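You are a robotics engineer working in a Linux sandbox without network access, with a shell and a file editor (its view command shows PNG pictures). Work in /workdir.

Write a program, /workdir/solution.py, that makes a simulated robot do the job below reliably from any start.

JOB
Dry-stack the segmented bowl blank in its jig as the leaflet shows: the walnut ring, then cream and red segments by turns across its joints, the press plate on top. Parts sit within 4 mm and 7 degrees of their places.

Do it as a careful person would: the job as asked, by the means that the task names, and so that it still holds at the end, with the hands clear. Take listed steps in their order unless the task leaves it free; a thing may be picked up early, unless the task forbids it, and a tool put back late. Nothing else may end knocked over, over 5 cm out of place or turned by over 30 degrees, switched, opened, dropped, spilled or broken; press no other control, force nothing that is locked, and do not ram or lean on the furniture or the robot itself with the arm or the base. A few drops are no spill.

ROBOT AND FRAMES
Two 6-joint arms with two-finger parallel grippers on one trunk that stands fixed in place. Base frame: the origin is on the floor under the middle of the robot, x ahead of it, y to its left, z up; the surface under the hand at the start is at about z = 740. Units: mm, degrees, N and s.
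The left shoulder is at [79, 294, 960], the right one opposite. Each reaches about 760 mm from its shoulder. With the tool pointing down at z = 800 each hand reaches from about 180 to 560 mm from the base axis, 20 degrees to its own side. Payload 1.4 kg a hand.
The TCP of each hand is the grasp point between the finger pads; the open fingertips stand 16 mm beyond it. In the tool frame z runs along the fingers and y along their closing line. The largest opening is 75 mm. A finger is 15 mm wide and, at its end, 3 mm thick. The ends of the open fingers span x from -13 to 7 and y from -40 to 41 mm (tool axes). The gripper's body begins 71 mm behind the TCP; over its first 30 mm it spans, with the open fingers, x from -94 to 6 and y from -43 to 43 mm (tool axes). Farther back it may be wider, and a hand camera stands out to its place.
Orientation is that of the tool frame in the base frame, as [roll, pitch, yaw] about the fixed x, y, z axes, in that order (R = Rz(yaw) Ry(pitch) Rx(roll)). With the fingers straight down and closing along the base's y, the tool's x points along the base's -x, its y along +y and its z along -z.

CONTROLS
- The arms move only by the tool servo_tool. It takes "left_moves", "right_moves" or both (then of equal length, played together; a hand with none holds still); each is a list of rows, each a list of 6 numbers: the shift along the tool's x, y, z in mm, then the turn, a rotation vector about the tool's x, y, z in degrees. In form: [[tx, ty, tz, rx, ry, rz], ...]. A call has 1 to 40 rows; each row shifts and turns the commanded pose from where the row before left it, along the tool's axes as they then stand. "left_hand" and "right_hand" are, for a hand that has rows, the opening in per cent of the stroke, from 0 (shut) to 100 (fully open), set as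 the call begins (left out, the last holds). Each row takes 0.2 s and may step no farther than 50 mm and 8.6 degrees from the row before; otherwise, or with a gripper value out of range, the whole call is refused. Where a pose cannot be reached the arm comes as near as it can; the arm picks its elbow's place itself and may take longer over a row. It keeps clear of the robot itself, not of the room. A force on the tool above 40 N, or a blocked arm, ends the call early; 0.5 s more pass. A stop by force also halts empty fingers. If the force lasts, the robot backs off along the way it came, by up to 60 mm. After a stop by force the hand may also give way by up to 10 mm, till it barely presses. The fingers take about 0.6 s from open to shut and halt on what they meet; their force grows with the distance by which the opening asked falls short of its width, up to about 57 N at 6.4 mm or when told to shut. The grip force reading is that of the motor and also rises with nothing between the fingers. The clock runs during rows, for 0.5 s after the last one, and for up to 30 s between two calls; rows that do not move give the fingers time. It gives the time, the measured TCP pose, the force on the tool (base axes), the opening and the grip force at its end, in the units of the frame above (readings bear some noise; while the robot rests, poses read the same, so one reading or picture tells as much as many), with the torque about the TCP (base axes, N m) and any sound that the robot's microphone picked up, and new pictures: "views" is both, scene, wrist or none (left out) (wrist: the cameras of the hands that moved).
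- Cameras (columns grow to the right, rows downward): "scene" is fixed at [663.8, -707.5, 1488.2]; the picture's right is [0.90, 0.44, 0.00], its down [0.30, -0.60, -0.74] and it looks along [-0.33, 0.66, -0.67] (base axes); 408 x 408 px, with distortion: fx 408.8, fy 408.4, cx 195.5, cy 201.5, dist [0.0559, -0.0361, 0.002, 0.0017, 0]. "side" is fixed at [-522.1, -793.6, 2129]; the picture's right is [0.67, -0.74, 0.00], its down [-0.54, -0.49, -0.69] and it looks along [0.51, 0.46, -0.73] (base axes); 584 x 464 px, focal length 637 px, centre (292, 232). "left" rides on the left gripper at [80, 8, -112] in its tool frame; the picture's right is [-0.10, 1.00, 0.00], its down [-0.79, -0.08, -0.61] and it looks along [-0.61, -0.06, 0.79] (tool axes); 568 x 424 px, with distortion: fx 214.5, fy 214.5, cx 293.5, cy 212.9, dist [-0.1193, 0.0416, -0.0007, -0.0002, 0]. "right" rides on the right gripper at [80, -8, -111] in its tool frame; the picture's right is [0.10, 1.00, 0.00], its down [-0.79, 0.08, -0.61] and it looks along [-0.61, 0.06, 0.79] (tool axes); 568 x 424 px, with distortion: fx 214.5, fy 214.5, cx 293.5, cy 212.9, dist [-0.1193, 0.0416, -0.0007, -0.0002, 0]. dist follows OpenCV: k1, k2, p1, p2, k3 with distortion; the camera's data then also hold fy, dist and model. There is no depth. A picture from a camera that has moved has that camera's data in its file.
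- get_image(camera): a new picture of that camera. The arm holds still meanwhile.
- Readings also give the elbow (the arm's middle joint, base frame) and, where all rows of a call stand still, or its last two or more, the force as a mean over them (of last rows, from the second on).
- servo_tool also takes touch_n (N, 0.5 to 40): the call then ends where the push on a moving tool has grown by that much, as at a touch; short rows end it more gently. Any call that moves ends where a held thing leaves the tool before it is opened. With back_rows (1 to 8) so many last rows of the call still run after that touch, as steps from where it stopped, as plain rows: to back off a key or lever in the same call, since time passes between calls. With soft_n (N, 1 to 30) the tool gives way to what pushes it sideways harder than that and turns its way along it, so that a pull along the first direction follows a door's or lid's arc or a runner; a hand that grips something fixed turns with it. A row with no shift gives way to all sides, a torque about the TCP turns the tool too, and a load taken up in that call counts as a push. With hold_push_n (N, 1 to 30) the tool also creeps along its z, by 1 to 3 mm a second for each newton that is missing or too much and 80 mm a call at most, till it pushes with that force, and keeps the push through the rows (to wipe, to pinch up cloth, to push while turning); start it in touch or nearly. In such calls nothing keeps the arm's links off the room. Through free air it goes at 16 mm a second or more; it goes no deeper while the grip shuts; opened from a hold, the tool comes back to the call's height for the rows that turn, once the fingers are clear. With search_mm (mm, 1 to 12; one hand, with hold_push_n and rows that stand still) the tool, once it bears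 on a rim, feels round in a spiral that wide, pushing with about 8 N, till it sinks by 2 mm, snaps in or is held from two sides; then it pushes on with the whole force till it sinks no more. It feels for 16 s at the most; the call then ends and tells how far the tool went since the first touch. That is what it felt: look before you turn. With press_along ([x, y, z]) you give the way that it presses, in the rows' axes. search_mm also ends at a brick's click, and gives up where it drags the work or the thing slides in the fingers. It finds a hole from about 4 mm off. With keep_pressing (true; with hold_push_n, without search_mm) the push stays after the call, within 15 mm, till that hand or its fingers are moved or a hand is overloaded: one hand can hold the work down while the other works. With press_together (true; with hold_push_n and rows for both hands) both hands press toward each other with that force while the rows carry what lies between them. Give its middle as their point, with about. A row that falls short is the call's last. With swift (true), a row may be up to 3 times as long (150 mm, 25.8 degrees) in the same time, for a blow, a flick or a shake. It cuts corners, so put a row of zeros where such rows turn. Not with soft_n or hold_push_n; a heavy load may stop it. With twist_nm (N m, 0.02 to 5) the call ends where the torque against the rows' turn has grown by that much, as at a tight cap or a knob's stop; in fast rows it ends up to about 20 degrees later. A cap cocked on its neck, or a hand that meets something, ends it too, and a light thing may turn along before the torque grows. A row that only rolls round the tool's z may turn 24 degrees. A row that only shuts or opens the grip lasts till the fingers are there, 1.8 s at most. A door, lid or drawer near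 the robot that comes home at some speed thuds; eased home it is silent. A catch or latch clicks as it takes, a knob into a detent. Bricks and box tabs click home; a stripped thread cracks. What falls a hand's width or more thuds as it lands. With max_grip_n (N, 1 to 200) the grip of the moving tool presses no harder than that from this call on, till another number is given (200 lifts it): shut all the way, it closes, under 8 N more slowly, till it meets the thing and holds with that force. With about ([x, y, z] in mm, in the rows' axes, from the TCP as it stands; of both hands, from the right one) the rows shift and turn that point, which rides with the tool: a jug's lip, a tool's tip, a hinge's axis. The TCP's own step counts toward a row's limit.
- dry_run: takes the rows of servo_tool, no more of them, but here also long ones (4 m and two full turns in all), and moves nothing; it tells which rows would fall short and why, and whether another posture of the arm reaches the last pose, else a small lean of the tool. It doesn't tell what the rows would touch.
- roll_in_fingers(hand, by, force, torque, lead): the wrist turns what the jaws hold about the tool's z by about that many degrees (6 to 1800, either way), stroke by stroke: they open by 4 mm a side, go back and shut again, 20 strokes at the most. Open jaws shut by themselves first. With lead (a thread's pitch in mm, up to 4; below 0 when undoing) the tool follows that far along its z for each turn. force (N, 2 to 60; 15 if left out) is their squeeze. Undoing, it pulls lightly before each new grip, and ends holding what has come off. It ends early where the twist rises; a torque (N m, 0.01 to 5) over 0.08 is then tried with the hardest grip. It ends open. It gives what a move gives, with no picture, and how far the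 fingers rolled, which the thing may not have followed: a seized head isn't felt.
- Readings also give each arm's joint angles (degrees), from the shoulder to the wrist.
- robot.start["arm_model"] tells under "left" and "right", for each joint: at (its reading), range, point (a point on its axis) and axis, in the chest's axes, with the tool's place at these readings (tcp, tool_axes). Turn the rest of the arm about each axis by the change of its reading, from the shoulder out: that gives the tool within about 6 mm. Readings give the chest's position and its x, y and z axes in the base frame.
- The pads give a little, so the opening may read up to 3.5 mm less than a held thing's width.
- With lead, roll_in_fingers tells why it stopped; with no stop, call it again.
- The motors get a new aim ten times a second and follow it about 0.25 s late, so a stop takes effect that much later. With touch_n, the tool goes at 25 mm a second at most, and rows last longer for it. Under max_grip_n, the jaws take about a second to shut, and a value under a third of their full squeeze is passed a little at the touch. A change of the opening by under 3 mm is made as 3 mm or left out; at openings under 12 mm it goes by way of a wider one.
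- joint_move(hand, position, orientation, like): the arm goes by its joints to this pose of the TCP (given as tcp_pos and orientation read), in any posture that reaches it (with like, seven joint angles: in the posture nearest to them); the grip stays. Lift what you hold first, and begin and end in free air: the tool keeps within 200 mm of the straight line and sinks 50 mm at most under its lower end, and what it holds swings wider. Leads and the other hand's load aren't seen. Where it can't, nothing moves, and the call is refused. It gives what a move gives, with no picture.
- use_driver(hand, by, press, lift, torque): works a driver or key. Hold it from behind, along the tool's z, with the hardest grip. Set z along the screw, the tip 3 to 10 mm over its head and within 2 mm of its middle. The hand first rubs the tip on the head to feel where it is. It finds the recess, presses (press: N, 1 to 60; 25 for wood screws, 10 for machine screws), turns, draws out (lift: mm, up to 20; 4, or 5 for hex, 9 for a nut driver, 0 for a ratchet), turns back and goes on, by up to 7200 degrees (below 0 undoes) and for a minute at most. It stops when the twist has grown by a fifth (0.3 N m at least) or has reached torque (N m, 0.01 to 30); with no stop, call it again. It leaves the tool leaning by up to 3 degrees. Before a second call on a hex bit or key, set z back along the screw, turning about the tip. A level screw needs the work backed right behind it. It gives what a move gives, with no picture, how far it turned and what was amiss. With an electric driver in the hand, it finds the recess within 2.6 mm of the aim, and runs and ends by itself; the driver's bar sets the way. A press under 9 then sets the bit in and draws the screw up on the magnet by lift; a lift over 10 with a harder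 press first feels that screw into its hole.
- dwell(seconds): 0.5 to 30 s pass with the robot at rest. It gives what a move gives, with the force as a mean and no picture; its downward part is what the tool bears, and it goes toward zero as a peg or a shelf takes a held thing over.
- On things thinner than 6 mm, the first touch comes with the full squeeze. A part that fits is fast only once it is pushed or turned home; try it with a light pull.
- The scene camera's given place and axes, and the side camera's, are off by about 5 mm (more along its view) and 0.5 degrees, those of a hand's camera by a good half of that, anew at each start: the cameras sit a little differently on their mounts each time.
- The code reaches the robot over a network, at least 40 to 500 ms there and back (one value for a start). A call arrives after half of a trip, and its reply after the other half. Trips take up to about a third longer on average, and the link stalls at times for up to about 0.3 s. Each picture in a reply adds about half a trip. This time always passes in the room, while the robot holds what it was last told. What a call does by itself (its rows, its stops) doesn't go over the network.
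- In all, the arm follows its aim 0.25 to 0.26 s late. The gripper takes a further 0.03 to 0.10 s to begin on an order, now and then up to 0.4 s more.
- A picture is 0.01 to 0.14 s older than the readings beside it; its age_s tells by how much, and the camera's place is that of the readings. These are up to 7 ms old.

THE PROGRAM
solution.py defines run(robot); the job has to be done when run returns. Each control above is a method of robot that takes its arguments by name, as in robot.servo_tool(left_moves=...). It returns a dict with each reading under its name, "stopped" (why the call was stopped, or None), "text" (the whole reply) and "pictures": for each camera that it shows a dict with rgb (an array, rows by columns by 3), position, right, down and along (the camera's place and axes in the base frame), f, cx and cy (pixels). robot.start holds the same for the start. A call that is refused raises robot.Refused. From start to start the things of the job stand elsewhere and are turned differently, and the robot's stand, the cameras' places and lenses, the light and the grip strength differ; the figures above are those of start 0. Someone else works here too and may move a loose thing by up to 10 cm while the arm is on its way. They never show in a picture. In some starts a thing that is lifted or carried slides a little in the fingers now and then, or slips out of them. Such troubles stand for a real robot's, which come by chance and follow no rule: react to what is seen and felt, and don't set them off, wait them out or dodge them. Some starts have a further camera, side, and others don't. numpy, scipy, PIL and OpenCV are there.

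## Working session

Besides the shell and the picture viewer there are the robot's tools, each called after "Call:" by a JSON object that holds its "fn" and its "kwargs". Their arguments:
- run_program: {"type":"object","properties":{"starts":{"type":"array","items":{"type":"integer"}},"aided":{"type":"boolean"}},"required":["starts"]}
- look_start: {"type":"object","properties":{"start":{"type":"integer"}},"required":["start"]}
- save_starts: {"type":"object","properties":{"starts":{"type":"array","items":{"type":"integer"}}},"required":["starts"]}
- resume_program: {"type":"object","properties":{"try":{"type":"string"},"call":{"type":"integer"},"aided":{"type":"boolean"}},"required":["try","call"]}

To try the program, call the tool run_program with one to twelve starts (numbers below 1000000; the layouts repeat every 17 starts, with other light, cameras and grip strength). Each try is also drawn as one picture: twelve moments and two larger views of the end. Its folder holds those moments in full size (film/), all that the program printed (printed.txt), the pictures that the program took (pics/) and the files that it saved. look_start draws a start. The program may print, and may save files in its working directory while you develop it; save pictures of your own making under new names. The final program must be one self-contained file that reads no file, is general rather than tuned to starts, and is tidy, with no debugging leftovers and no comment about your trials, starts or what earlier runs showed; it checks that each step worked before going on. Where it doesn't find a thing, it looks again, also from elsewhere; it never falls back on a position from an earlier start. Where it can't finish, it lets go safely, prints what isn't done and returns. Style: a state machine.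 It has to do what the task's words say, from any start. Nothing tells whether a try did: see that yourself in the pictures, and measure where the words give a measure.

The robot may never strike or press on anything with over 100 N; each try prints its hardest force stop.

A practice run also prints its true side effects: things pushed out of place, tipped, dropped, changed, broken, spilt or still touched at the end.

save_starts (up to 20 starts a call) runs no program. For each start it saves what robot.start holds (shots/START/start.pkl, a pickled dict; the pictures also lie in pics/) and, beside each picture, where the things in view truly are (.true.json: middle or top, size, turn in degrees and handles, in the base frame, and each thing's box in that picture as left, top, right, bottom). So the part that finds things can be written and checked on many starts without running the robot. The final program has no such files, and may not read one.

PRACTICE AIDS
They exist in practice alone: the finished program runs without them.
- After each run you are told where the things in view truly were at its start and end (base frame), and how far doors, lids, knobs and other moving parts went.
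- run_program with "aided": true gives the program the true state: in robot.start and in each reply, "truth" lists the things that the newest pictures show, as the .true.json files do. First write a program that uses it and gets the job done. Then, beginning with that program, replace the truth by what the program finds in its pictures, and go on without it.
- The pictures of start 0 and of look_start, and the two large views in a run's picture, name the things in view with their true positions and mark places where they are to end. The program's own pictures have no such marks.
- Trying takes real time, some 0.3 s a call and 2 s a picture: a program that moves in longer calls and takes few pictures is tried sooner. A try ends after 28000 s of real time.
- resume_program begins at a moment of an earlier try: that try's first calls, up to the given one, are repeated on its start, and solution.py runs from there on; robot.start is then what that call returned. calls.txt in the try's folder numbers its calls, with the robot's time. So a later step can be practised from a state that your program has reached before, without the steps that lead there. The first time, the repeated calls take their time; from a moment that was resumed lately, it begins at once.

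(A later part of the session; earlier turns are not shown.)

```bash
cd /workdir && ls && wc -l src/*.py && cat src/00_geometry.py src/10_shapes.py
```

```text
a1.py
board.py
build.py
dev.py
dims.py
find0.py
find1.py
find2.py
find3.py
hid0.py
hook.py
jig0.py
kin0.py
pics
plan0.py
plan1.py
plot.py
probe_base.py
probe_ctl.py
runs
sheet.py
shots
solution.py
src
start0
struct.pkl
struct_fit.py
struct_fit2.py
tint0.py
tint1.py
tint2.py
truth.py
v
vis0.py
  124 src/00_geometry.py
  132 src/10_shapes.py
  236 src/20_vision.py
  277 src/25_finding.py
   98 src/30_calibration.py
  181 src/40_arm.py
  260 src/50_planning.py
  326 src/60_job.py
 1634 total
"""Dry-stacks the segmented bowl blank in its jig.

The hand cameras find the parts by fitting their known shapes to the edges in
the pictures. Views of the jig calibrate the arms first. Every grip and every
placing is steered by a picture from close by and checked by another.
Lengths are in mm and angles in degrees; poses are 4 x 4 matrices.
"""
import itertools

import cv2
import numpy as np
from scipy.optimize import least_squares, linear_sum_assignment
from scipy.spatial import ConvexHull
from scipy.spatial.transform import Rotation

X, Y, Z = np.eye(3)


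# ------------------------------------------------------------------- poses

def unit(v):
    return v / (np.linalg.norm(v, axis=-1, keepdims=True) + 1e-12)


def turn(rotation_vector):
    pose = np.eye(4)
    pose[:3, :3] = cv2.Rodrigues(np.radians(np.asarray(rotation_vector, float)))[0]
    return pose


def shift(vector):
    pose = np.eye(4)
    pose[:3, 3] = vector
    return pose


def inverse(pose):
    result = np.eye(4)
    result[:3, :3] = pose[:3, :3].T
    result[:3, 3] = -pose[:3, 3] @ pose[:3, :3]
    return result


def carry(pose, points):
    return points @ pose[:3, :3].T + pose[:3, 3]


def moved(pose, step):
    """The pose shifted by step[:3] and turned by step[3:] about its own origin."""
    result = turn(step[3:]) @ pose
    result[:3, 3] = pose[:3, 3] + step[:3]
    return result


def step_between(start, end):
    rotation = Rotation.from_matrix(end[:3, :3] @ start[:3, :3].T)
    return np.r_[end[:3, 3] - start[:3, 3], rotation.as_rotvec(degrees=True)]


def heading(vector):
    return np.degrees(np.arctan2(vector[1], vector[0]))


def direction(angle):
    return np.array([np.cos(np.radians(angle)), np.sin(np.radians(angle)), 0.0])


def angle_between(a, b):
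    return np.degrees(np.arccos(np.clip(unit(a) @ unit(b), -1, 1)))


def spread(*deviations):
    return np.diag(np.square(deviations, dtype=float))


# -------------------------------------------------------------- kinematics

FINGERS_DOWN = turn(180 * Y)
WRIST = np.array([-44.0, 0.0, -166.3])
UPPER_ARM, FOREARM, ELBOW_SET, WRIST_LINK = 264.0, 245.0, 60.0, 74.0


def arm_base(side):
    return np.array([60.0, 300.0 * side, 960.0])


def hand_pose(position, yaw, lean=0.0, roll=0.0):
    """Fingers down, leant about the level line across `yaw`, then rolled about themselves."""
    return shift(position) @ turn(yaw * Z) @ turn(lean * Y) @ turn(roll * Z) @ FINGERS_DOWN


def forward(side, q):
    """The tool's pose for six joint angles; side is 1 (left) or -1 (right)."""
    pitch = q[1] + q[2] + q[3] - 180
    angles = np.radians([q[1], q[1] + q[2], q[1] + q[2] - 90, pitch + 180])
    links = np.array([UPPER_ARM, FOREARM, ELBOW_SET, WRIST_LINK])
    wrist = (arm_base(side) + (20 + links @ np.sin(angles)) * direction(-side * q[0])
             + links @ np.cos(angles) * Z)
    pose = (turn(-side * q[0] * Z) @ turn(pitch * Y) @ turn(side * (q[4] - 90) * X)
            @ turn(side * q[5] * Z) @ FINGERS_DOWN)
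    pose[:3, 3] = wrist - pose[:3, :3] @ WRIST
    return pose


def backward(side, poses):
    """The joint angles for a pose or an array of poses; the elbow is straight where out of reach."""
    wrist = poses[..., :3, 3] + poses[..., :3, :3] @ WRIST - arm_base(side)
    azimuth = np.arctan2(wrist[..., 1], wrist[..., 0])
    cos, sin = np.cos(azimuth)[..., None], np.sin(azimuth)[..., None]
    axes = poses[..., :3, :3] @ FINGERS_DOWN[:3, :3]
    outward = cos * axes[..., 0, :] + sin * axes[..., 1, :]
    across = cos * axes[..., 1, :] - sin * axes[..., 0, :]
    pitch = np.arctan2(outward[..., 2], axes[..., 2, 2])
    roll = -np.arcsin(np.clip(across[..., 2], -1, 1))
    yaw = np.arctan2(across[..., 0], across[..., 1])
    out = np.hypot(wrist[..., 0], wrist[..., 1]) + WRIST_LINK * np.sin(pitch) - 20
    up = wrist[..., 2] + WRIST_LINK * np.cos(pitch)
    lower = np.hypot(FOREARM, ELBOW_SET)
    bend = np.arccos(np.clip((out ** 2 + up ** 2 - UPPER_ARM ** 2 - lower ** 2)
                             / (2 * UPPER_ARM * lower), -1, 1))
    shoulder = np.arctan2(out, up) - np.arctan2(lower * np.sin(bend), UPPER_ARM + lower * np.cos(bend))
    elbow = bend + np.arctan2(ELBOW_SET, FOREARM)
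    return np.degrees(np.stack([-side * azimuth, shoulder, elbow, pitch + np.pi - shoulder - elbow,
                                np.pi / 2 + side * roll, side * yaw], -1))


# ------------------------------------------------------------------ shapes

THICKNESS = 18.0
TRAY_HEIGHT = 9.0
JIG_HEIGHT, JIG_RADIUS = 25.5, 85.0
FENCE_INNER, FENCE_OUTER, FENCE_HEIGHT = 59.1, 67.15, 5.0
PIN_RADIUS, PIN_HEIGHT = 5.0, 52.5
PLATE_RADIUS, PLATE_HEIGHT = 60.0, 12.0
KNOB_RADIUS, KNOB_SHOULDER, KNOB_TOP, BORE_RADIUS = 18.4, 39.0, 42.0, 5.0
TIP, STROKE = 16.0, 75.0
MITRE = np.tan(np.radians(22.5))


def polygon(corners, radius, first=0.0):
    return radius * np.array([direction(first + 360 * k / corners)[:2] for k in range(corners)])


def prism(outline, bottom, top):
    return np.array([[x, y, z] for z in (bottom, top) for x, y in outline], float)


def edge(start, end, normal, other, tint, span, piece=7.0):
    """Pieces of the edge between two faces with these normals, the narrower `span` wide."""
    count = max(1, round(np.linalg.norm(end - start) / piece) - 1)
    places = np.linspace(0, 1, count + 2)[1:-1]
    return [(start + (end - start) * t, unit(end - start), normal, other, tint, span) for t in places]


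def prism_edges(outline, bottom, top, tint, facing=1, uprights=True):
    """The edges of a prism on an anticlockwise outline; facing -1 makes it a hole."""
    pieces = []
    corners = np.c_[outline, np.zeros(len(outline))]
    normals = facing * np.cross(unit(np.roll(corners, -1, 0) - corners), Z)
    for k, corner in enumerate(corners):
        following = corners[(k + 1) % len(corners)]
        for z, cap in ((bottom, -Z), (top, Z)):
            pieces += edge(corner + z * Z, following + z * Z, normals[k], cap, tint, top - bottom)
        if uprights:
            pieces += edge(corner + bottom * Z, corner + top * Z, normals[k], normals[k - 1],
                           tint, top - bottom, 6.0)
    return pieces


def rim(radius, z, cap, tint, span, count, facing=1):
    outwards = [direction(360 * k / count) for k in range(count)]
    return [(radius * n + z * Z, np.cross(Z, n), facing * n, cap, tint, span) for n in outwards]


class Shape:
    """Convex solids, which hide and obstruct, and pieces of their edges, which are fitted."""

    def __init__(self, solids, pieces=()):
        self.solids = solids
        self.corners = np.vstack(solids)
        self.radius = np.linalg.norm(self.corners, axis=1).max()
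        self.planes = [np.unique(ConvexHull(solid).equations.round(5), axis=0) for solid in solids]
        if pieces:
            self.points, self.tangents, self.normals, self.others, self.tints, self.spans = (
                np.array(column) for column in zip(*pieces))

    def distance(self, points):
        """About how far each point lies outside; negative inside."""
        return np.min([(points @ p[:, :3].T + p[:, 3]).max(-1) for p in self.planes], axis=0)

    def hides(self, points, eye, margin):
        """Which points it hides from the eye when grown by the margin."""
        hidden = np.zeros(len(points), bool)
        for planes in self.planes:
            height = points @ planes[:, :3].T + planes[:, 3] - margin
            rate = (eye - points) @ planes[:, :3].T
            crossing = -height / np.where(np.abs(rate) < 1e-9, 1e-9, rate)
            enter = np.where(rate < 0, crossing, 0).max(1)
            leave = np.where(rate >= 0, crossing, 1).min(1)
            hidden |= enter < leave
        return hidden


def segment_shape(tint, length, width):
    """Its x runs along it and its y points out of the ring."""
    short = length - 2 * width * MITRE
    outline = np.array([[-short, -width], [short, -width], [length, width], [-length, width]]) / 2
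    half = THICKNESS / 2
    return Shape([prism(outline, -half, half)], prism_edges(outline, -half, half, tint))


def jig_shape():
    """Its origin is the foot of the pin, and its x is square to a side of the fence."""
    inner, outer = (polygon(8, reach / np.cos(np.radians(22.5)), 22.5) for reach in (FENCE_INNER, FENCE_OUTER))
    fence = [prism([inner[k - 1], outer[k - 1], outer[k], inner[k]], 0, FENCE_HEIGHT) for k in range(8)]
    pieces = (prism_edges(outer, 0, FENCE_HEIGHT, 'fence', uprights=False)
              + prism_edges(inner, 0, FENCE_HEIGHT, 'fence', facing=-1, uprights=False)
              + rim(JIG_RADIUS, 0, Z, 'white', 100, 64))
    return Shape([prism(polygon(24, JIG_RADIUS), -JIG_HEIGHT, 0),
                  prism(polygon(8, PIN_RADIUS + 0.5), 0, PIN_HEIGHT), *fence], pieces)


def plate_shape():
    """Its origin is the middle of its underside."""
    pieces = (rim(PLATE_RADIUS, PLATE_HEIGHT, Z, 'plate', 100, 64)
              + rim(KNOB_RADIUS, PLATE_HEIGHT, -Z, 'plain', 100, 16)
              + rim(KNOB_RADIUS, KNOB_SHOULDER, Z, 'plain', 100, 16)
              + rim(BORE_RADIUS, KNOB_TOP, Z, 'plain', 100, 10, facing=-1))
    return Shape([prism(polygon(24, PLATE_RADIUS), 0, PLATE_HEIGHT),
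                  prism(polygon(12, KNOB_RADIUS), PLATE_HEIGHT, KNOB_TOP)], pieces)


WIDTHS = {'walnut': 24.0, 'cream': 26.0, 'red': 26.0, 'plate': 2 * KNOB_RADIUS}
SHAPES = {'walnut': segment_shape('walnut', 47.3, WIDTHS['walnut']),
          'cream': segment_shape('cream', 54.1, WIDTHS['cream']),
          'red': segment_shape('red', 54.1, WIDTHS['red']),
          'plate': plate_shape(), 'jig': jig_shape()}

# A finger's sections along the tool's z: z, the x of its back edge, its thickness at the front edge.
FINGER_FRONT = 7.0
FINGER = np.array([[16, -4, 2], [6, -14, 3.3], [-9, -28, 5.5], [-24, -48, 13], [-34, -72, 18.5],
                   [-42, -95, 22], [-62, -95, 24]])


def finger_solids(opening):
    return [np.array([[x, side * (opening / 2 + y), z] for z, back, thick in pair
                      for x, y in ((FINGER_FRONT, 0), (FINGER_FRONT, thick), (back, 0), (back, thick / 2))])
            for side in (1, -1) for pair in zip(FINGER, FINGER[1:])]


def box(low, high):
    return np.array(list(itertools.product(*zip(low, high))), float)


PALM = [box((-95, -45, -85), (8, 45, -52)), box((-75, -30, -200), (-10, 30, -85))]
CAMERA = box((74, -22, -138), (102, 22, -106))
```

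```bash
cd /workdir && cat src/20_vision.py
```

```text
# ---------------------------------------------------------------- pictures

WORKPLACE = np.array([[130.0, -560.0], [720.0, 700.0]])
CELL = 3.0
GRID = np.dstack(np.meshgrid(*(np.arange(low, high, CELL) for low, high in WORKPLACE.T), indexing='ij'))
FAINT_EDGE = 0.07


def ramp(value, start, end):
    return np.clip((value - start) / (end - start), 0, 1)


class Lens:
    def __init__(self, picture):
        self.focal = np.array([picture['f'], picture.get('fy', picture['f'])])
        self.centre = np.array([picture['cx'], picture['cy']])
        self.distortion = np.array(picture.get('dist', np.zeros(5)), float)
        self.height, self.width = picture['rgb'].shape[:2]
        pixels = np.dstack(np.meshgrid(np.arange(self.width), np.arange(self.height)))
        flat = (pixels - self.centre) / self.focal
        for _ in range(30):
            flat += 0.6 * (pixels - self.pixels(np.dstack([flat, np.ones(flat.shape[:2])]))) / self.focal
        self.rays = np.dstack([flat, np.ones(flat.shape[:2])])

    def pixels(self, points):
        """Where points, given in the camera's frame, show."""
        x, y = np.moveaxis(points[..., :2] / np.maximum(points[..., 2:], 1e-3), -1, 0).clip(-3, 3)
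        k1, k2, p1, p2, k3 = self.distortion
        r = x * x + y * y
        gain = 1 + r * (k1 + r * (k2 + r * k3))
        return self.centre + self.focal * np.stack([x * gain + 2 * p1 * x * y + p2 * (r + 2 * x * x),
                                                    y * gain + p1 * (r + 2 * y * y) + 2 * p2 * x * y], -1)


def sample(image, pixels):
    """The image's values at fractional pixel places."""
    flat = pixels.reshape(len(pixels), -1, 2).astype(np.float32)
    values = cv2.remap(image, flat, None, cv2.INTER_LINEAR, borderMode=cv2.BORDER_REPLICATE)
    return values.reshape(pixels.shape[:-1] + image.shape[2:])


class View:
    """A hand camera's picture, with the camera's place and how well each pixel matches each tint."""

    def __init__(self, rgb, lens, tool, mount, opening, table):
        self.lens, self.tool, self.table = lens, tool, table
        self.pose = tool @ mount
        self.eye = self.pose[:3, 3]
        self.image = np.log(rgb.astype(np.float32) + 12)
        hand = np.zeros(rgb.shape[:2], np.uint8)
        for solid in finger_solids(opening) + PALM:
            outline = lens.pixels(carry(inverse(mount), solid)).clip(-2000, 2000)
            cv2.fillConvexPoly(hand, cv2.convexHull(outline.round().astype(np.int32)), 1)
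        self.unobstructed = cv2.dilate(hand, cv2.getStructuringElement(cv2.MORPH_ELLIPSE, (7, 7))) == 0
        self.unobstructed[:3] = self.unobstructed[-3:] = False
        self.unobstructed[:, :3] = self.unobstructed[:, -3:] = False
        rays = lens.rays @ self.pose[:3, :3].T
        self.ground = self.eye + rays * ((self.eye[2] - table) / np.maximum(-rays[..., 2:], 1e-3))
        self.workplace = self.unobstructed & np.all(
            (self.ground[..., :2] > WORKPLACE[0]) & (self.ground[..., :2] < WORKPLACE[1]), -1)
        self.tints = self.classify()
        self.blurred = {}

    def classify(self):
        """Colours are taken relative to the table's wood, which cancels light and colour cast."""
        r, g, b = cv2.split(cv2.GaussianBlur(self.image, (0, 0), 0.7))
        redness, yellowness, light = r - g, g - b, g
        wood = self.workplace & (r - b > 0.3) & (r - b < 1.0) & (redness < 0.4) & (redness > 0.05) & (light > 4.3)
        if wood.sum() < 200:
            wood = self.unobstructed
        self.wood = [np.median(channel[wood]) for channel in (redness, yellowness, light)]
        redness, yellowness, light = (channel - np.median(channel[wood]) for channel in (redness, yellowness, light))
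        hue = redness + yellowness
        self.features = np.dstack([redness, yellowness, light])
        return {
            'fence': ramp(redness, 0.08, 0.2) * ramp(yellowness, 0.02, 0.15) * ramp(light, -1.0, -0.7),
            'white': ramp(yellowness, -0.17, -0.23) * ramp(light, 0.0, 0.2),
            'tray': ramp(redness, -0.12, -0.18) * ramp(light, 0.2, 0.0) * ramp(light, -1.2, -0.9),
            'walnut': ramp(redness, -0.06, 0.0) * ramp(redness, 0.35, 0.25) * ramp(light, 0.2, 0.0) * np.maximum(
                ramp(redness - yellowness, 0.06, 0.13), ramp(light, -0.7, -1.0) * ramp(redness, 0.0, 0.06)),
            'red': ramp(redness, 0.25, 0.4) * ramp(redness - yellowness, 0.2, 0.4),
            'cream': ramp(hue, -0.05, -0.11) * ramp(hue - 0.15 * light, -0.5, -0.4) * ramp(yellowness, -0.22, -0.17)
            * ramp(light, -1.0, -0.7),
            'plate': ramp(light, -0.05, 0.3) * ramp(hue, -0.22, -0.14),
            'table': ramp(np.hypot(redness, yellowness), 0.09, 0.05) * ramp(np.abs(light), 0.6, 0.45),
            'plain': np.zeros_like(light),
        }

    def project(self, points):
        return self.lens.pixels((points - self.eye) @ self.pose[:3, :3])

    def shows(self, pixels):
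        column, row = np.moveaxis(pixels.round().astype(int), -1, 0)
        return self.unobstructed[row.clip(0, self.lens.height - 1), column.clip(0, self.lens.width - 1)]

    def shows_all(self, points):
        return ((points - self.eye) @ self.pose[:3, 2]).min() > 10 and self.shows(self.project(points)).all()

    def overhead(self, layer, height):
        """A layer of the picture as seen from above on a level plane, and where that is in view."""
        points = np.dstack([GRID, np.full(GRID.shape[:2], height)])
        pixels = self.project(points)
        return sample(layer, pixels), self.shows(pixels) & (unit(points - self.eye) @ self.pose[:3, 2] > 0.4)

    def smooth(self, name, blur):
        """A tint, or for 'edges' the tensor of the colour gradients, blurred."""
        if (name, blur) not in self.blurred:
            if name == 'edges':
                dx, dy = (cv2.Sobel(self.image, -1, *order, scale=1 / 8) for order in ((1, 0), (0, 1)))
                layer = np.dstack([(dx * dx).sum(-1), (2 * dx * dy).sum(-1), (dy * dy).sum(-1)])
                layer /= layer[..., :1] + layer[..., 2:] + FAINT_EDGE ** 2
            else:
                layer = self.tints[name].astype(np.float32)
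            self.blurred[name, blur] = cv2.GaussianBlur(layer, (0, 0), blur)
        return self.blurred[name, blur]


# ----------------------------------------------------------- shape fitting

class Outline:
    """The pieces of a shape's edges that a view shows, and how they move when its pose does."""

    def __init__(self, view, shape, pose, others):
        eye = carry(inverse(pose), view.eye)
        sight = eye - shape.points
        scale = view.lens.focal[0] / np.linalg.norm(sight, axis=1)
        facing = np.stack([(unit(sight) * n).sum(1) for n in (shape.normals, shape.others)])
        breadth = facing * shape.spans * scale
        border = facing.min(0) <= 0
        chosen = np.flatnonzero((facing.max(0) > 0) & (border | (breadth.min(0) > 3)))
        points = carry(pose, shape.points[chosen])
        keep = view.shows(view.project(points))
        if len(shape.solids) > 1:
            keep &= ~shape.hides(shape.points[chosen], eye, -0.7)
        for other in others:
            back = inverse(other.pose)
            keep &= ~other.shape.hides(carry(back, points), carry(back, view.eye), 0.5)
        chosen, points = chosen[keep], points[keep]
        self.count = len(chosen)
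        self.border, self.tints = border[chosen], shape.tints[chosen]
        self.pixels = view.project(points)
        gradient = np.stack([view.project(points + 0.1 * axis) - self.pixels for axis in (X, Y, Z)], -1) / 0.1
        self.along = unit(np.einsum('nij,nj->ni', gradient, shape.tangents[chosen] @ pose[:3, :3].T))
        outward = np.einsum('nij,nj->ni', gradient, (shape.normals + shape.others)[chosen] @ pose[:3, :3].T)
        self.across = self.along[:, ::-1] * [-1, 1]
        self.across *= np.where((self.across * outward).sum(1) < 0, -1, 1)[:, None]
        arms = np.radians(points - pose[:3, 3])
        self.motion = np.concatenate([gradient, np.cross(arms[:, None], gradient)], -1)
        narrow = breadth.max(0)[chosen]
        self.noise = 0.35 + np.where(narrow < 3, 0.6 * narrow, 0)

    def match(self, view, steps, blur):
        """For each trial step of the pose, how well edges and tints agree with the picture."""
        pixels = self.pixels[:, None] + np.einsum('nik,sk->nsi', self.motion, steps)
        x, y = self.across.T
        tensor = sample(view.smooth('edges', blur), pixels)
        score = np.einsum('nsk,nk->ns', tensor, np.c_[x * x, x * y, y * y] - 0.25 * np.array([1, 0, 1]))
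        gap = (1 + blur) * self.across[:, None]
        for tint in set(self.tints):
            these = (self.tints == tint) & self.border
            if these.any():
                layer = view.smooth(tint, blur)
                score[these] += sample(layer, (pixels - gap)[these]) - sample(layer, (pixels + gap)[these])
        return score.mean(0)

    def offsets(self, view, reach):
        """How far across each piece the best edge of the picture lies, and how clear it is."""
        places = np.arange(-reach - 1.0, reach + 1.1, 0.25)
        pixels = (self.pixels[:, None, None] + places[:, None, None] * self.across[:, None, None]
                  + np.array([-1.5, -0.5, 0.5, 1.5])[:, None] * self.along[:, None, None])
        profile = sample(view.image, pixels).mean(2)
        profile = np.exp(profile / 2)
        strength = np.linalg.norm(profile[:, 6:] - profile[:, :-6], axis=-1) / profile.mean((1, 2))[:, None] / 0.75
        before, here, after = strength[:, :-2], strength[:, 1:-1], strength[:, 2:]
        places = places[4:-4]
        worth = (here >= before) * (here > after) * here / (here + 2 * FAINT_EDGE) * np.exp(-(places / reach) ** 2)
        best = (np.arange(self.count), worth.argmax(1))
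        curve = np.minimum(before[best] - 2 * here[best] + after[best], -1e-6)
        offset = places[best[1]] + 0.125 * np.clip((before[best] - after[best]) / curve, -2, 2)
        return offset, ramp(here[best], 0.4 * FAINT_EDGE, 1.5 * FAINT_EDGE) * (worth[best] > 0)


class Fit:
    def __init__(self, pose, covariance, support=0.0, count=0, information=None):
        self.pose, self.covariance, self.information = pose, covariance, information
        self.support, self.count = support, count


FEWEST_PIECES = 8
TRIALS = np.random.default_rng(0).standard_normal((500, 6))
TRIALS = np.vstack([np.zeros(6), TRIALS, -TRIALS])


def search(view, shape, prior, covariance, others=()):
    """A rough pose: the best of many drawn round the prior one, in ever narrower rounds."""
    pose, scatter, stiffness = prior, covariance, np.linalg.inv(covariance)
    for _ in range(6):
        outline = Outline(view, shape, pose, others)
        if outline.count < FEWEST_PIECES:
            break
        width = np.sqrt(np.einsum('nik,kl,nil->', outline.motion, scatter, outline.motion) / outline.count / 2)
        steps = TRIALS @ np.linalg.cholesky(scatter).T
        total = steps + step_between(prior, pose)
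        score = (outline.match(view, steps, 3.0 if width > 6 else 1.6 if width > 2.5 else 0.8)
                 - 0.008 * np.einsum('sk,kl,sl->s', total, stiffness, total))
        best = steps[np.argsort(-score)[:30]]
        pose, scatter = moved(pose, best[:10].mean(0)), np.cov(best.T) + 0.05 * scatter
        if width < 1.5:
            break
    return pose


def refine(view, shape, pose, prior, covariance, others=()):
    """Draws the shape's edges onto the picture's and weighs that against the prior pose."""
    stiffness = np.linalg.inv(covariance)
    for reach in (3.0, 2.5, 2.0, 1.5, 1.5):
        outline = Outline(view, shape, pose, others)
        if outline.count < FEWEST_PIECES:
            return Fit(prior, covariance, count=outline.count)
        offset, clearness = outline.offsets(view, reach)
        rows = np.einsum('ni,nik->nk', outline.across, outline.motion)
        pull, step = stiffness @ step_between(pose, prior), np.zeros(6)
        for _ in range(3):
            miss = offset - rows @ step
            weight = clearness / outline.noise ** 2 / (1 + (miss / (0.4 * reach)) ** 2) ** 2
            information = rows.T @ (rows * weight[:, None])
            step = np.linalg.solve(information + stiffness, rows.T @ (weight * offset) + pull)
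        pose = moved(pose, step)
    support = np.mean(clearness * ramp(np.abs(miss) / outline.noise, 3.5, 1.5))
    return Fit(pose, np.linalg.inv(information + stiffness), support, outline.count, information)


def locate(view, shape, prior, covariance, others=()):
    return refine(view, shape, search(view, shape, prior, covariance, others), prior, covariance, others)
```

```bash
cd /workdir && cat src/25_finding.py
```

```text
# ---------------------------------------------------------- finding things

class Thing:
    def __init__(self, kind, pose, merit=0.0, shape=None):
        self.kind, self.pose, self.merit = kind, pose, merit
        self.shape = shape or SHAPES[kind]

    @property
    def position(self):
        return self.pose[:3, 3]

    @property
    def tilt(self):
        return angle_between(self.pose[:3, 2], Z)

    @property
    def corners(self):
        return carry(self.pose, self.shape.corners)

    def distance(self, points):
        return self.shape.distance(carry(inverse(self.pose), points))

    def gap(self, point):
        """The level distance from its middle to a point."""
        return np.hypot(*(self.position - point)[:2])


def disc(radius):
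    return cv2.getStructuringElement(cv2.MORPH_ELLIPSE, (2 * radius + 1,) * 2)


def silhouette(view, solids):
    mask = np.zeros(view.unobstructed.shape, np.uint8)
    for corners in solids:
        if ((corners - view.eye) @ view.pose[:3, 2]).min() > 10:
            cv2.fillConvexPoly(mask, cv2.convexHull((16 * view.project(corners)).astype(np.int32)), 1, shift=4)
    return mask


def resting_turns():
    """The ways in which a segment may lie: flat, propped on something, or upright."""
    rests = [np.eye(4), turn(90 * X), turn(-90 * X), turn(90 * X) @ turn(112.5 * Z)]
    rests += [turn(tilt * direction(axis)) for tilt in (17, 30) for axis in range(0, 360, 45)]
    return np.array([turn(yaw * Z) @ rest for rest in rests for yaw in range(0, 360, 10)])


RESTING_TURNS = resting_turns()
LIES_FLAT = RESTING_TURNS[:, 2, 2] > 0.999
COMPASS = np.array([direction(angle)[:2] for angle in range(0, 360, 15)])
SEGMENT_FACES = np.array([[3, 2, 1, 0], [4, 5, 6, 7], [0, 1, 5, 4], [1, 2, 6, 5], [2, 3, 7, 6], [3, 0, 4, 7]])
CONVINCING = 0.6


def distinct(poses, count, apart=22):
    """The first few poses that differ from all before them."""
    chosen = []
    for pose in poses:
        if len(chosen) < count and all(np.linalg.norm(step_between(other, pose)) > apart for other in chosen):
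            chosen.append(pose)
    return chosen


def likely_poses(view, kind, rays, height):
    """The poses of a segment whose outlines best match that of a patch of colour."""
    sight = unit(unit(rays).mean(0))
    centre = view.eye + sight * (height - view.eye[2]) / sight[2]
    across = unit(np.cross(sight, view.pose[:3, 1]))
    screen = np.array([across, np.cross(sight, across)])

    def extents(lines):
        flat = lines @ screen.T * (np.linalg.norm(centre - view.eye) / (lines @ sight))[..., None]
        return (flat @ COMPASS.T).max(-2)

    corners = np.einsum('bij,cj->bci', RESTING_TURNS[:, :3, :3], SHAPES[kind].corners)
    miss = extents(rays) - extents(centre + corners - view.eye)
    offsets = 2 * miss @ COMPASS / len(COMPASS)
    miss -= offsets @ COMPASS.T
    cost = np.hypot(miss.std(1), 0.35 * miss.mean(1)) - 0.5 * LIES_FLAT
    lines = centre + offsets @ screen - view.eye
    places = view.eye + lines * (height - view.eye[2]) / lines[:, 2:]
    return distinct([shift(places[best]) @ RESTING_TURNS[best] for best in np.argsort(cost)[:60]
                     if cost[best] < min(3.2, cost.min() + 1.2)], 5)


def swept_poses(view, kind, rays, height):
    """The poses of a flat segment, anywhere on a patch of colour, whose top best matches the picture's edges."""
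    top = height + THICKNESS / 2
    centres = np.unique(((view.eye + rays * (top - view.eye[2]) / rays[:, 2:]) / 3).round(), axis=0) * [3, 3, 0] + height * Z
    if not 0 < len(centres) < 700:
        return []
    shape, turns = SHAPES[kind], RESTING_TURNS[LIES_FLAT]
    upper = shape.points[:, 2] > THICKNESS / 2 - 0.1
    points, tangents = (np.einsum('bij,pj->bpi', turns[:, :3, :3], v[upper]) for v in (shape.points, shape.tangents))
    middle = centres.mean(0) + points
    x, y = np.moveaxis(unit(view.project(middle + tangents) - view.project(middle)), -1, 0)
    tensor = sample(view.smooth('edges', 1.6), view.project(centres[:, None, None] + points))
    score = np.einsum('cbpk,bpk->cb', tensor, np.dstack([y * y - 0.25, -x * y, x * x - 0.25]))
    ranking = zip(*np.unravel_index(np.argsort(-score, axis=None)[:80], score.shape))
    return distinct([shift(centres[c]) @ turns[b] for c, b in ranking], 4)


def solidity(view, segment):
    """Near 1 where a segment's sides are darker than its top, as they are not on anything printed."""
    faces = segment.corners[SEGMENT_FACES]
    middles = faces.mean(1)
    normals = unit(np.cross(faces[:, 2] - faces[:, 0], faces[:, 3] - faces[:, 1]))
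    light = sample(view.image, view.project((faces + 2 * middles[:, None]) / 3)).mean((1, 2))
    shown = ((normals * unit(view.eye - middles)).sum(1) > 0.25) & view.shows(view.project(middles))
    top, sides = shown & (normals[:, 2] > 0.8), shown & (normals[:, 2] < 0.45)
    if not top.any() or not sides.any():
        return 1.0
    return 0.5 + 0.5 * ramp(light[top].max() - light[sides].min(), 0.1, 0.3)


def judge(view, kind, fit, others):
    """The part as fitted, with a merit for how well its edges and its colour explain the picture."""
    if kind == 'plate':
        return judge_plate(view, fit)
    segment = Thing(kind, fit.pose if fit.pose[2, 2] >= 0 else fit.pose @ turn(180 * Y))
    open_to_view = view.unobstructed & (silhouette(view, [thing.corners for thing in others if thing.kind == kind]) == 0)
    body = silhouette(view, [segment.corners])
    inside = (cv2.erode(body, disc(1)) > 0) & open_to_view
    around = (cv2.dilate(body, disc(4)) > cv2.dilate(body, disc(1))) & open_to_view
    if inside.sum() > 20 and around.any():
        colour = ramp(view.tints[kind][inside].mean(), 0, 0.92) - 0.4 * view.tints[kind][around].mean()
        segment.merit = fit.support * colour * solidity(view, segment) - 0.07 * ramp(segment.tilt, 4, 10)
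    return segment


def lie_doubt(pose, level, height):
    """How far a segment may be off this pose; one that seems to lie flat is taken to."""
    tilt = 0.7 if pose[2, 2] > 0.997 else 5.0
    return spread(level, level, height, tilt, tilt, 6)


def try_pose(view, kind, pose, known):
    sight = (pose[:3, 3] - view.eye) / (pose[2, 3] - view.eye[2])
    doubt = lie_doubt(pose, 2, 1)
    doubt[:3, :3] += 6 ** 2 * np.outer(sight, sight)
    return judge(view, kind, locate(view, SHAPES[kind], pose, doubt, known), known)


def guess_segments(view, kind, known, heights, near=None):
    """Every fair reading of the patches of one colour as segments, but for the known things."""
    mask = (view.tints[kind] > 0.5) & view.workplace
    mask &= cv2.dilate(silhouette(view, [thing.corners for thing in known if thing.kind == kind]), disc(2)) == 0
    if near is not None:
        mask &= silhouette(view, [near + box((-45, -45, -15), (45, 45, 15))]) > 0
    count, patches = cv2.connectedComponents(cv2.morphologyEx(mask.astype(np.uint8), cv2.MORPH_OPEN, disc(3)))
    guesses = []
    for label in range(1, count):
        patch = (patches == label).astype(np.uint8)
        if not 100 < patch.sum() < 12000:
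            continue
        whole = cv2.dilate(patch, disc(3)) & mask
        core = cv2.erode(patch, disc(3))
        for method, pixels in ((likely_poses, whole > cv2.erode(whole, disc(1))), (swept_poses, core > 0)):
            rays = view.lens.rays[pixels] @ view.pose[:3, :3].T
            tried = [try_pose(view, kind, pose, known) for height in heights for pose in method(view, kind, rays, height)]
            guesses += [guess for guess in tried if guess.merit > CONVINCING]
            if any(guess.merit > 0.8 for guess in tried):
                break
    return [guess for guess in guesses if near is None or guess.gap(near) < 30]


def cross_check(views, guess, known):
    """The guess refined by all the views that show its place well; its merit is their mean."""
    pose, doubt, merits = guess.pose, lie_doubt(guess.pose, 4, 4), []
    for view in sorted(views, key=lambda view: np.linalg.norm(view.eye - guess.position)):
        if len(merits) < 4 and view.shows_all(guess.corners):
            fit = locate(view, guess.shape, pose, doubt, known)
            merits.append(judge(view, guess.kind, fit, known).merit)
            if merits[-1] > CONVINCING:
                pose, doubt = fit.pose, fit.covariance + lie_doubt(pose, 4, 4) / 9
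    return Thing(guess.kind, pose, np.maximum([guess.merit, *merits], 0.35).mean())


def find_segments(views, kind, known, heights):
    """The segments of one kind that the views agree on, the surest first."""
    guesses = [guess for view in views for guess in guess_segments(view, kind, known, heights)]
    guesses.sort(key=lambda guess: -guess.merit)
    poses, found = distinct([guess.pose for guess in guesses], 60, 16), []
    guesses = [guess for guess in guesses if any(guess.pose is pose for pose in poses)]
    for segment in sorted((cross_check(views, guess, known) for guess in guesses), key=lambda found: -found.merit):
        if segment.merit > CONVINCING and all(other.distance(segment.position) > 7.5 for other in [*known, *found]):
            found.append(segment)
    return found


KERNEL = CELL * np.dstack(np.meshgrid(*[np.arange(-36, 37)] * 2, indexing='ij'))
KERNEL_RADIUS = np.linalg.norm(KERNEL, axis=-1)


def ring_mean(layer, seen, inner, outer, weights=1.0):
    """For each cell, the layer's mean on a ring about it; what isn't seen counts for a little against."""
    ring = (KERNEL_RADIUS >= inner) & (KERNEL_RADIUS <= outer)
    total, share = (cv2.filter2D(image.astype(np.float32), -1, (kernel / ring.sum()).astype(np.float32),
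                                 borderType=cv2.BORDER_CONSTANT)
                    for image, kernel in ((layer * seen, ring * weights), (seen, ring)))
    return total / (share + 0.25)


def peaks(score, count=3):
    for _ in range(count):
        place = GRID[np.unravel_index(score.argmax(), score.shape)]
        yield place
        score = np.where(np.linalg.norm(GRID - place, axis=-1) < 40, score.min(), score)


def find_jig(view, yaw=0.0, load=()):
    """The fit of the jig wherever it stands, turned as near to `yaw` as may be; `load` rides on it."""
    floor = view.table + JIG_HEIGHT
    fence, seen = view.overhead(view.tints['fence'], floor + FENCE_HEIGHT)
    white, _ = view.overhead(view.tints['white'], floor)
    score = ring_mean(fence, seen, 57, 72) + ring_mean(white, seen, 72, 84) - ring_mean(white, seen, 92, 106)
    fits = []
    for place, extra in itertools.product(peaks(score), (0, -15, 15)):
        pose = shift([*place, floor]) @ turn((yaw + extra) * Z)
        others = [Thing(thing.kind, pose @ thing.pose) for thing in load]
        fits.append(locate(view, SHAPES['jig'], pose, spread(8, 8, 8, 3, 3, 6), others))
    best = max(fits, key=lambda fit: fit.support * min(fit.count, 90))
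    if best.support < 0.7 or best.count < 45:
        return None
    best.pose = best.pose @ turn(-45 * round(step_between(turn(yaw * Z), best.pose)[5] / 45) * Z)
    return best


def judge_plate(view, fit):
    top = view.project(carry(fit.pose, np.array([42 * direction(a) + PLATE_HEIGHT * Z for a in range(0, 360, 10)])))
    shown = view.shows(top)
    colour = sample(view.tints['plate'], top)[shown].mean() if fit.count > 30 and shown.any() else 0.0
    return Thing('plate', fit.pose, fit.support * ramp(colour, 0.0, 0.5))


def find_plates(views):
    """The plate, found by its round edge, as a list of one or none."""
    guesses = []
    for view in views:
        height = view.table + TRAY_HEIGHT
        light, seen = view.overhead(cv2.GaussianBlur(view.image.mean(-1), (0, 0), 1), height + PLATE_HEIGHT)
        slope = np.dstack(np.gradient(light))
        slope /= np.linalg.norm(slope, axis=-1, keepdims=True) + 0.04
        score = -sum(ring_mean(slope[..., k], seen, 56, 64, unit(KERNEL)[..., k]) for k in (0, 1))
        for place in peaks(score):
            fit = locate(view, SHAPES['plate'], shift([*place, height]), spread(5, 5, 5, 2, 2, 0.1))
            guesses.append((judge_plate(view, fit), fit.count))
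    plate = max(guesses, key=lambda guess: guess[0].merit * min(guess[1], 80))[0]
    return [plate] if plate.merit > CONVINCING else []


class Ground:
    """A map of the trays, and of how much level room there is at each place on them or on the table."""

    def __init__(self, views, table):
        self.table = table
        grey, bare = (self.vote(views, tint, height) for tint, height in (('tray', TRAY_HEIGHT), ('table', 0)))
        for operation, radius in ((cv2.MORPH_OPEN, 1), (cv2.MORPH_CLOSE, 12), (cv2.MORPH_OPEN, 14)):
            grey = cv2.morphologyEx(grey, operation, disc(radius))
        trays = np.zeros_like(grey)
        for contour in cv2.findContours(grey, cv2.RETR_EXTERNAL, cv2.CHAIN_APPROX_SIMPLE)[0]:
            cv2.fillConvexPoly(trays, cv2.boxPoints(cv2.minAreaRect(contour)).round().astype(np.int32), 1)
        self.tray = cv2.dilate(trays, disc(2))
        levels = (cv2.medianBlur(bare, 5) * (1 - self.tray), cv2.erode(trays, disc(1)))
        self.room = CELL * np.max([cv2.distanceTransform(level, cv2.DIST_L2, 5) for level in levels], axis=0)

    def vote(self, views, tint, height):
        votes = 0.0
        for view in views:
            layer, seen = view.overhead(view.tints[tint], self.table + height)
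            votes += seen * (layer - 0.5) / (np.sum((GRID - view.eye[:2]) ** 2, -1) + 200 ** 2) ** 2
        return (votes > 0).astype(np.uint8)

    def distance(self, points):
        cells = ((points[..., :2] - WORKPLACE[0]) / CELL).round().astype(int).clip(0, np.array(self.tray.shape) - 1)
        return points[..., 2] - self.table - TRAY_HEIGHT * self.tray[cells[..., 0], cells[..., 1]]
```

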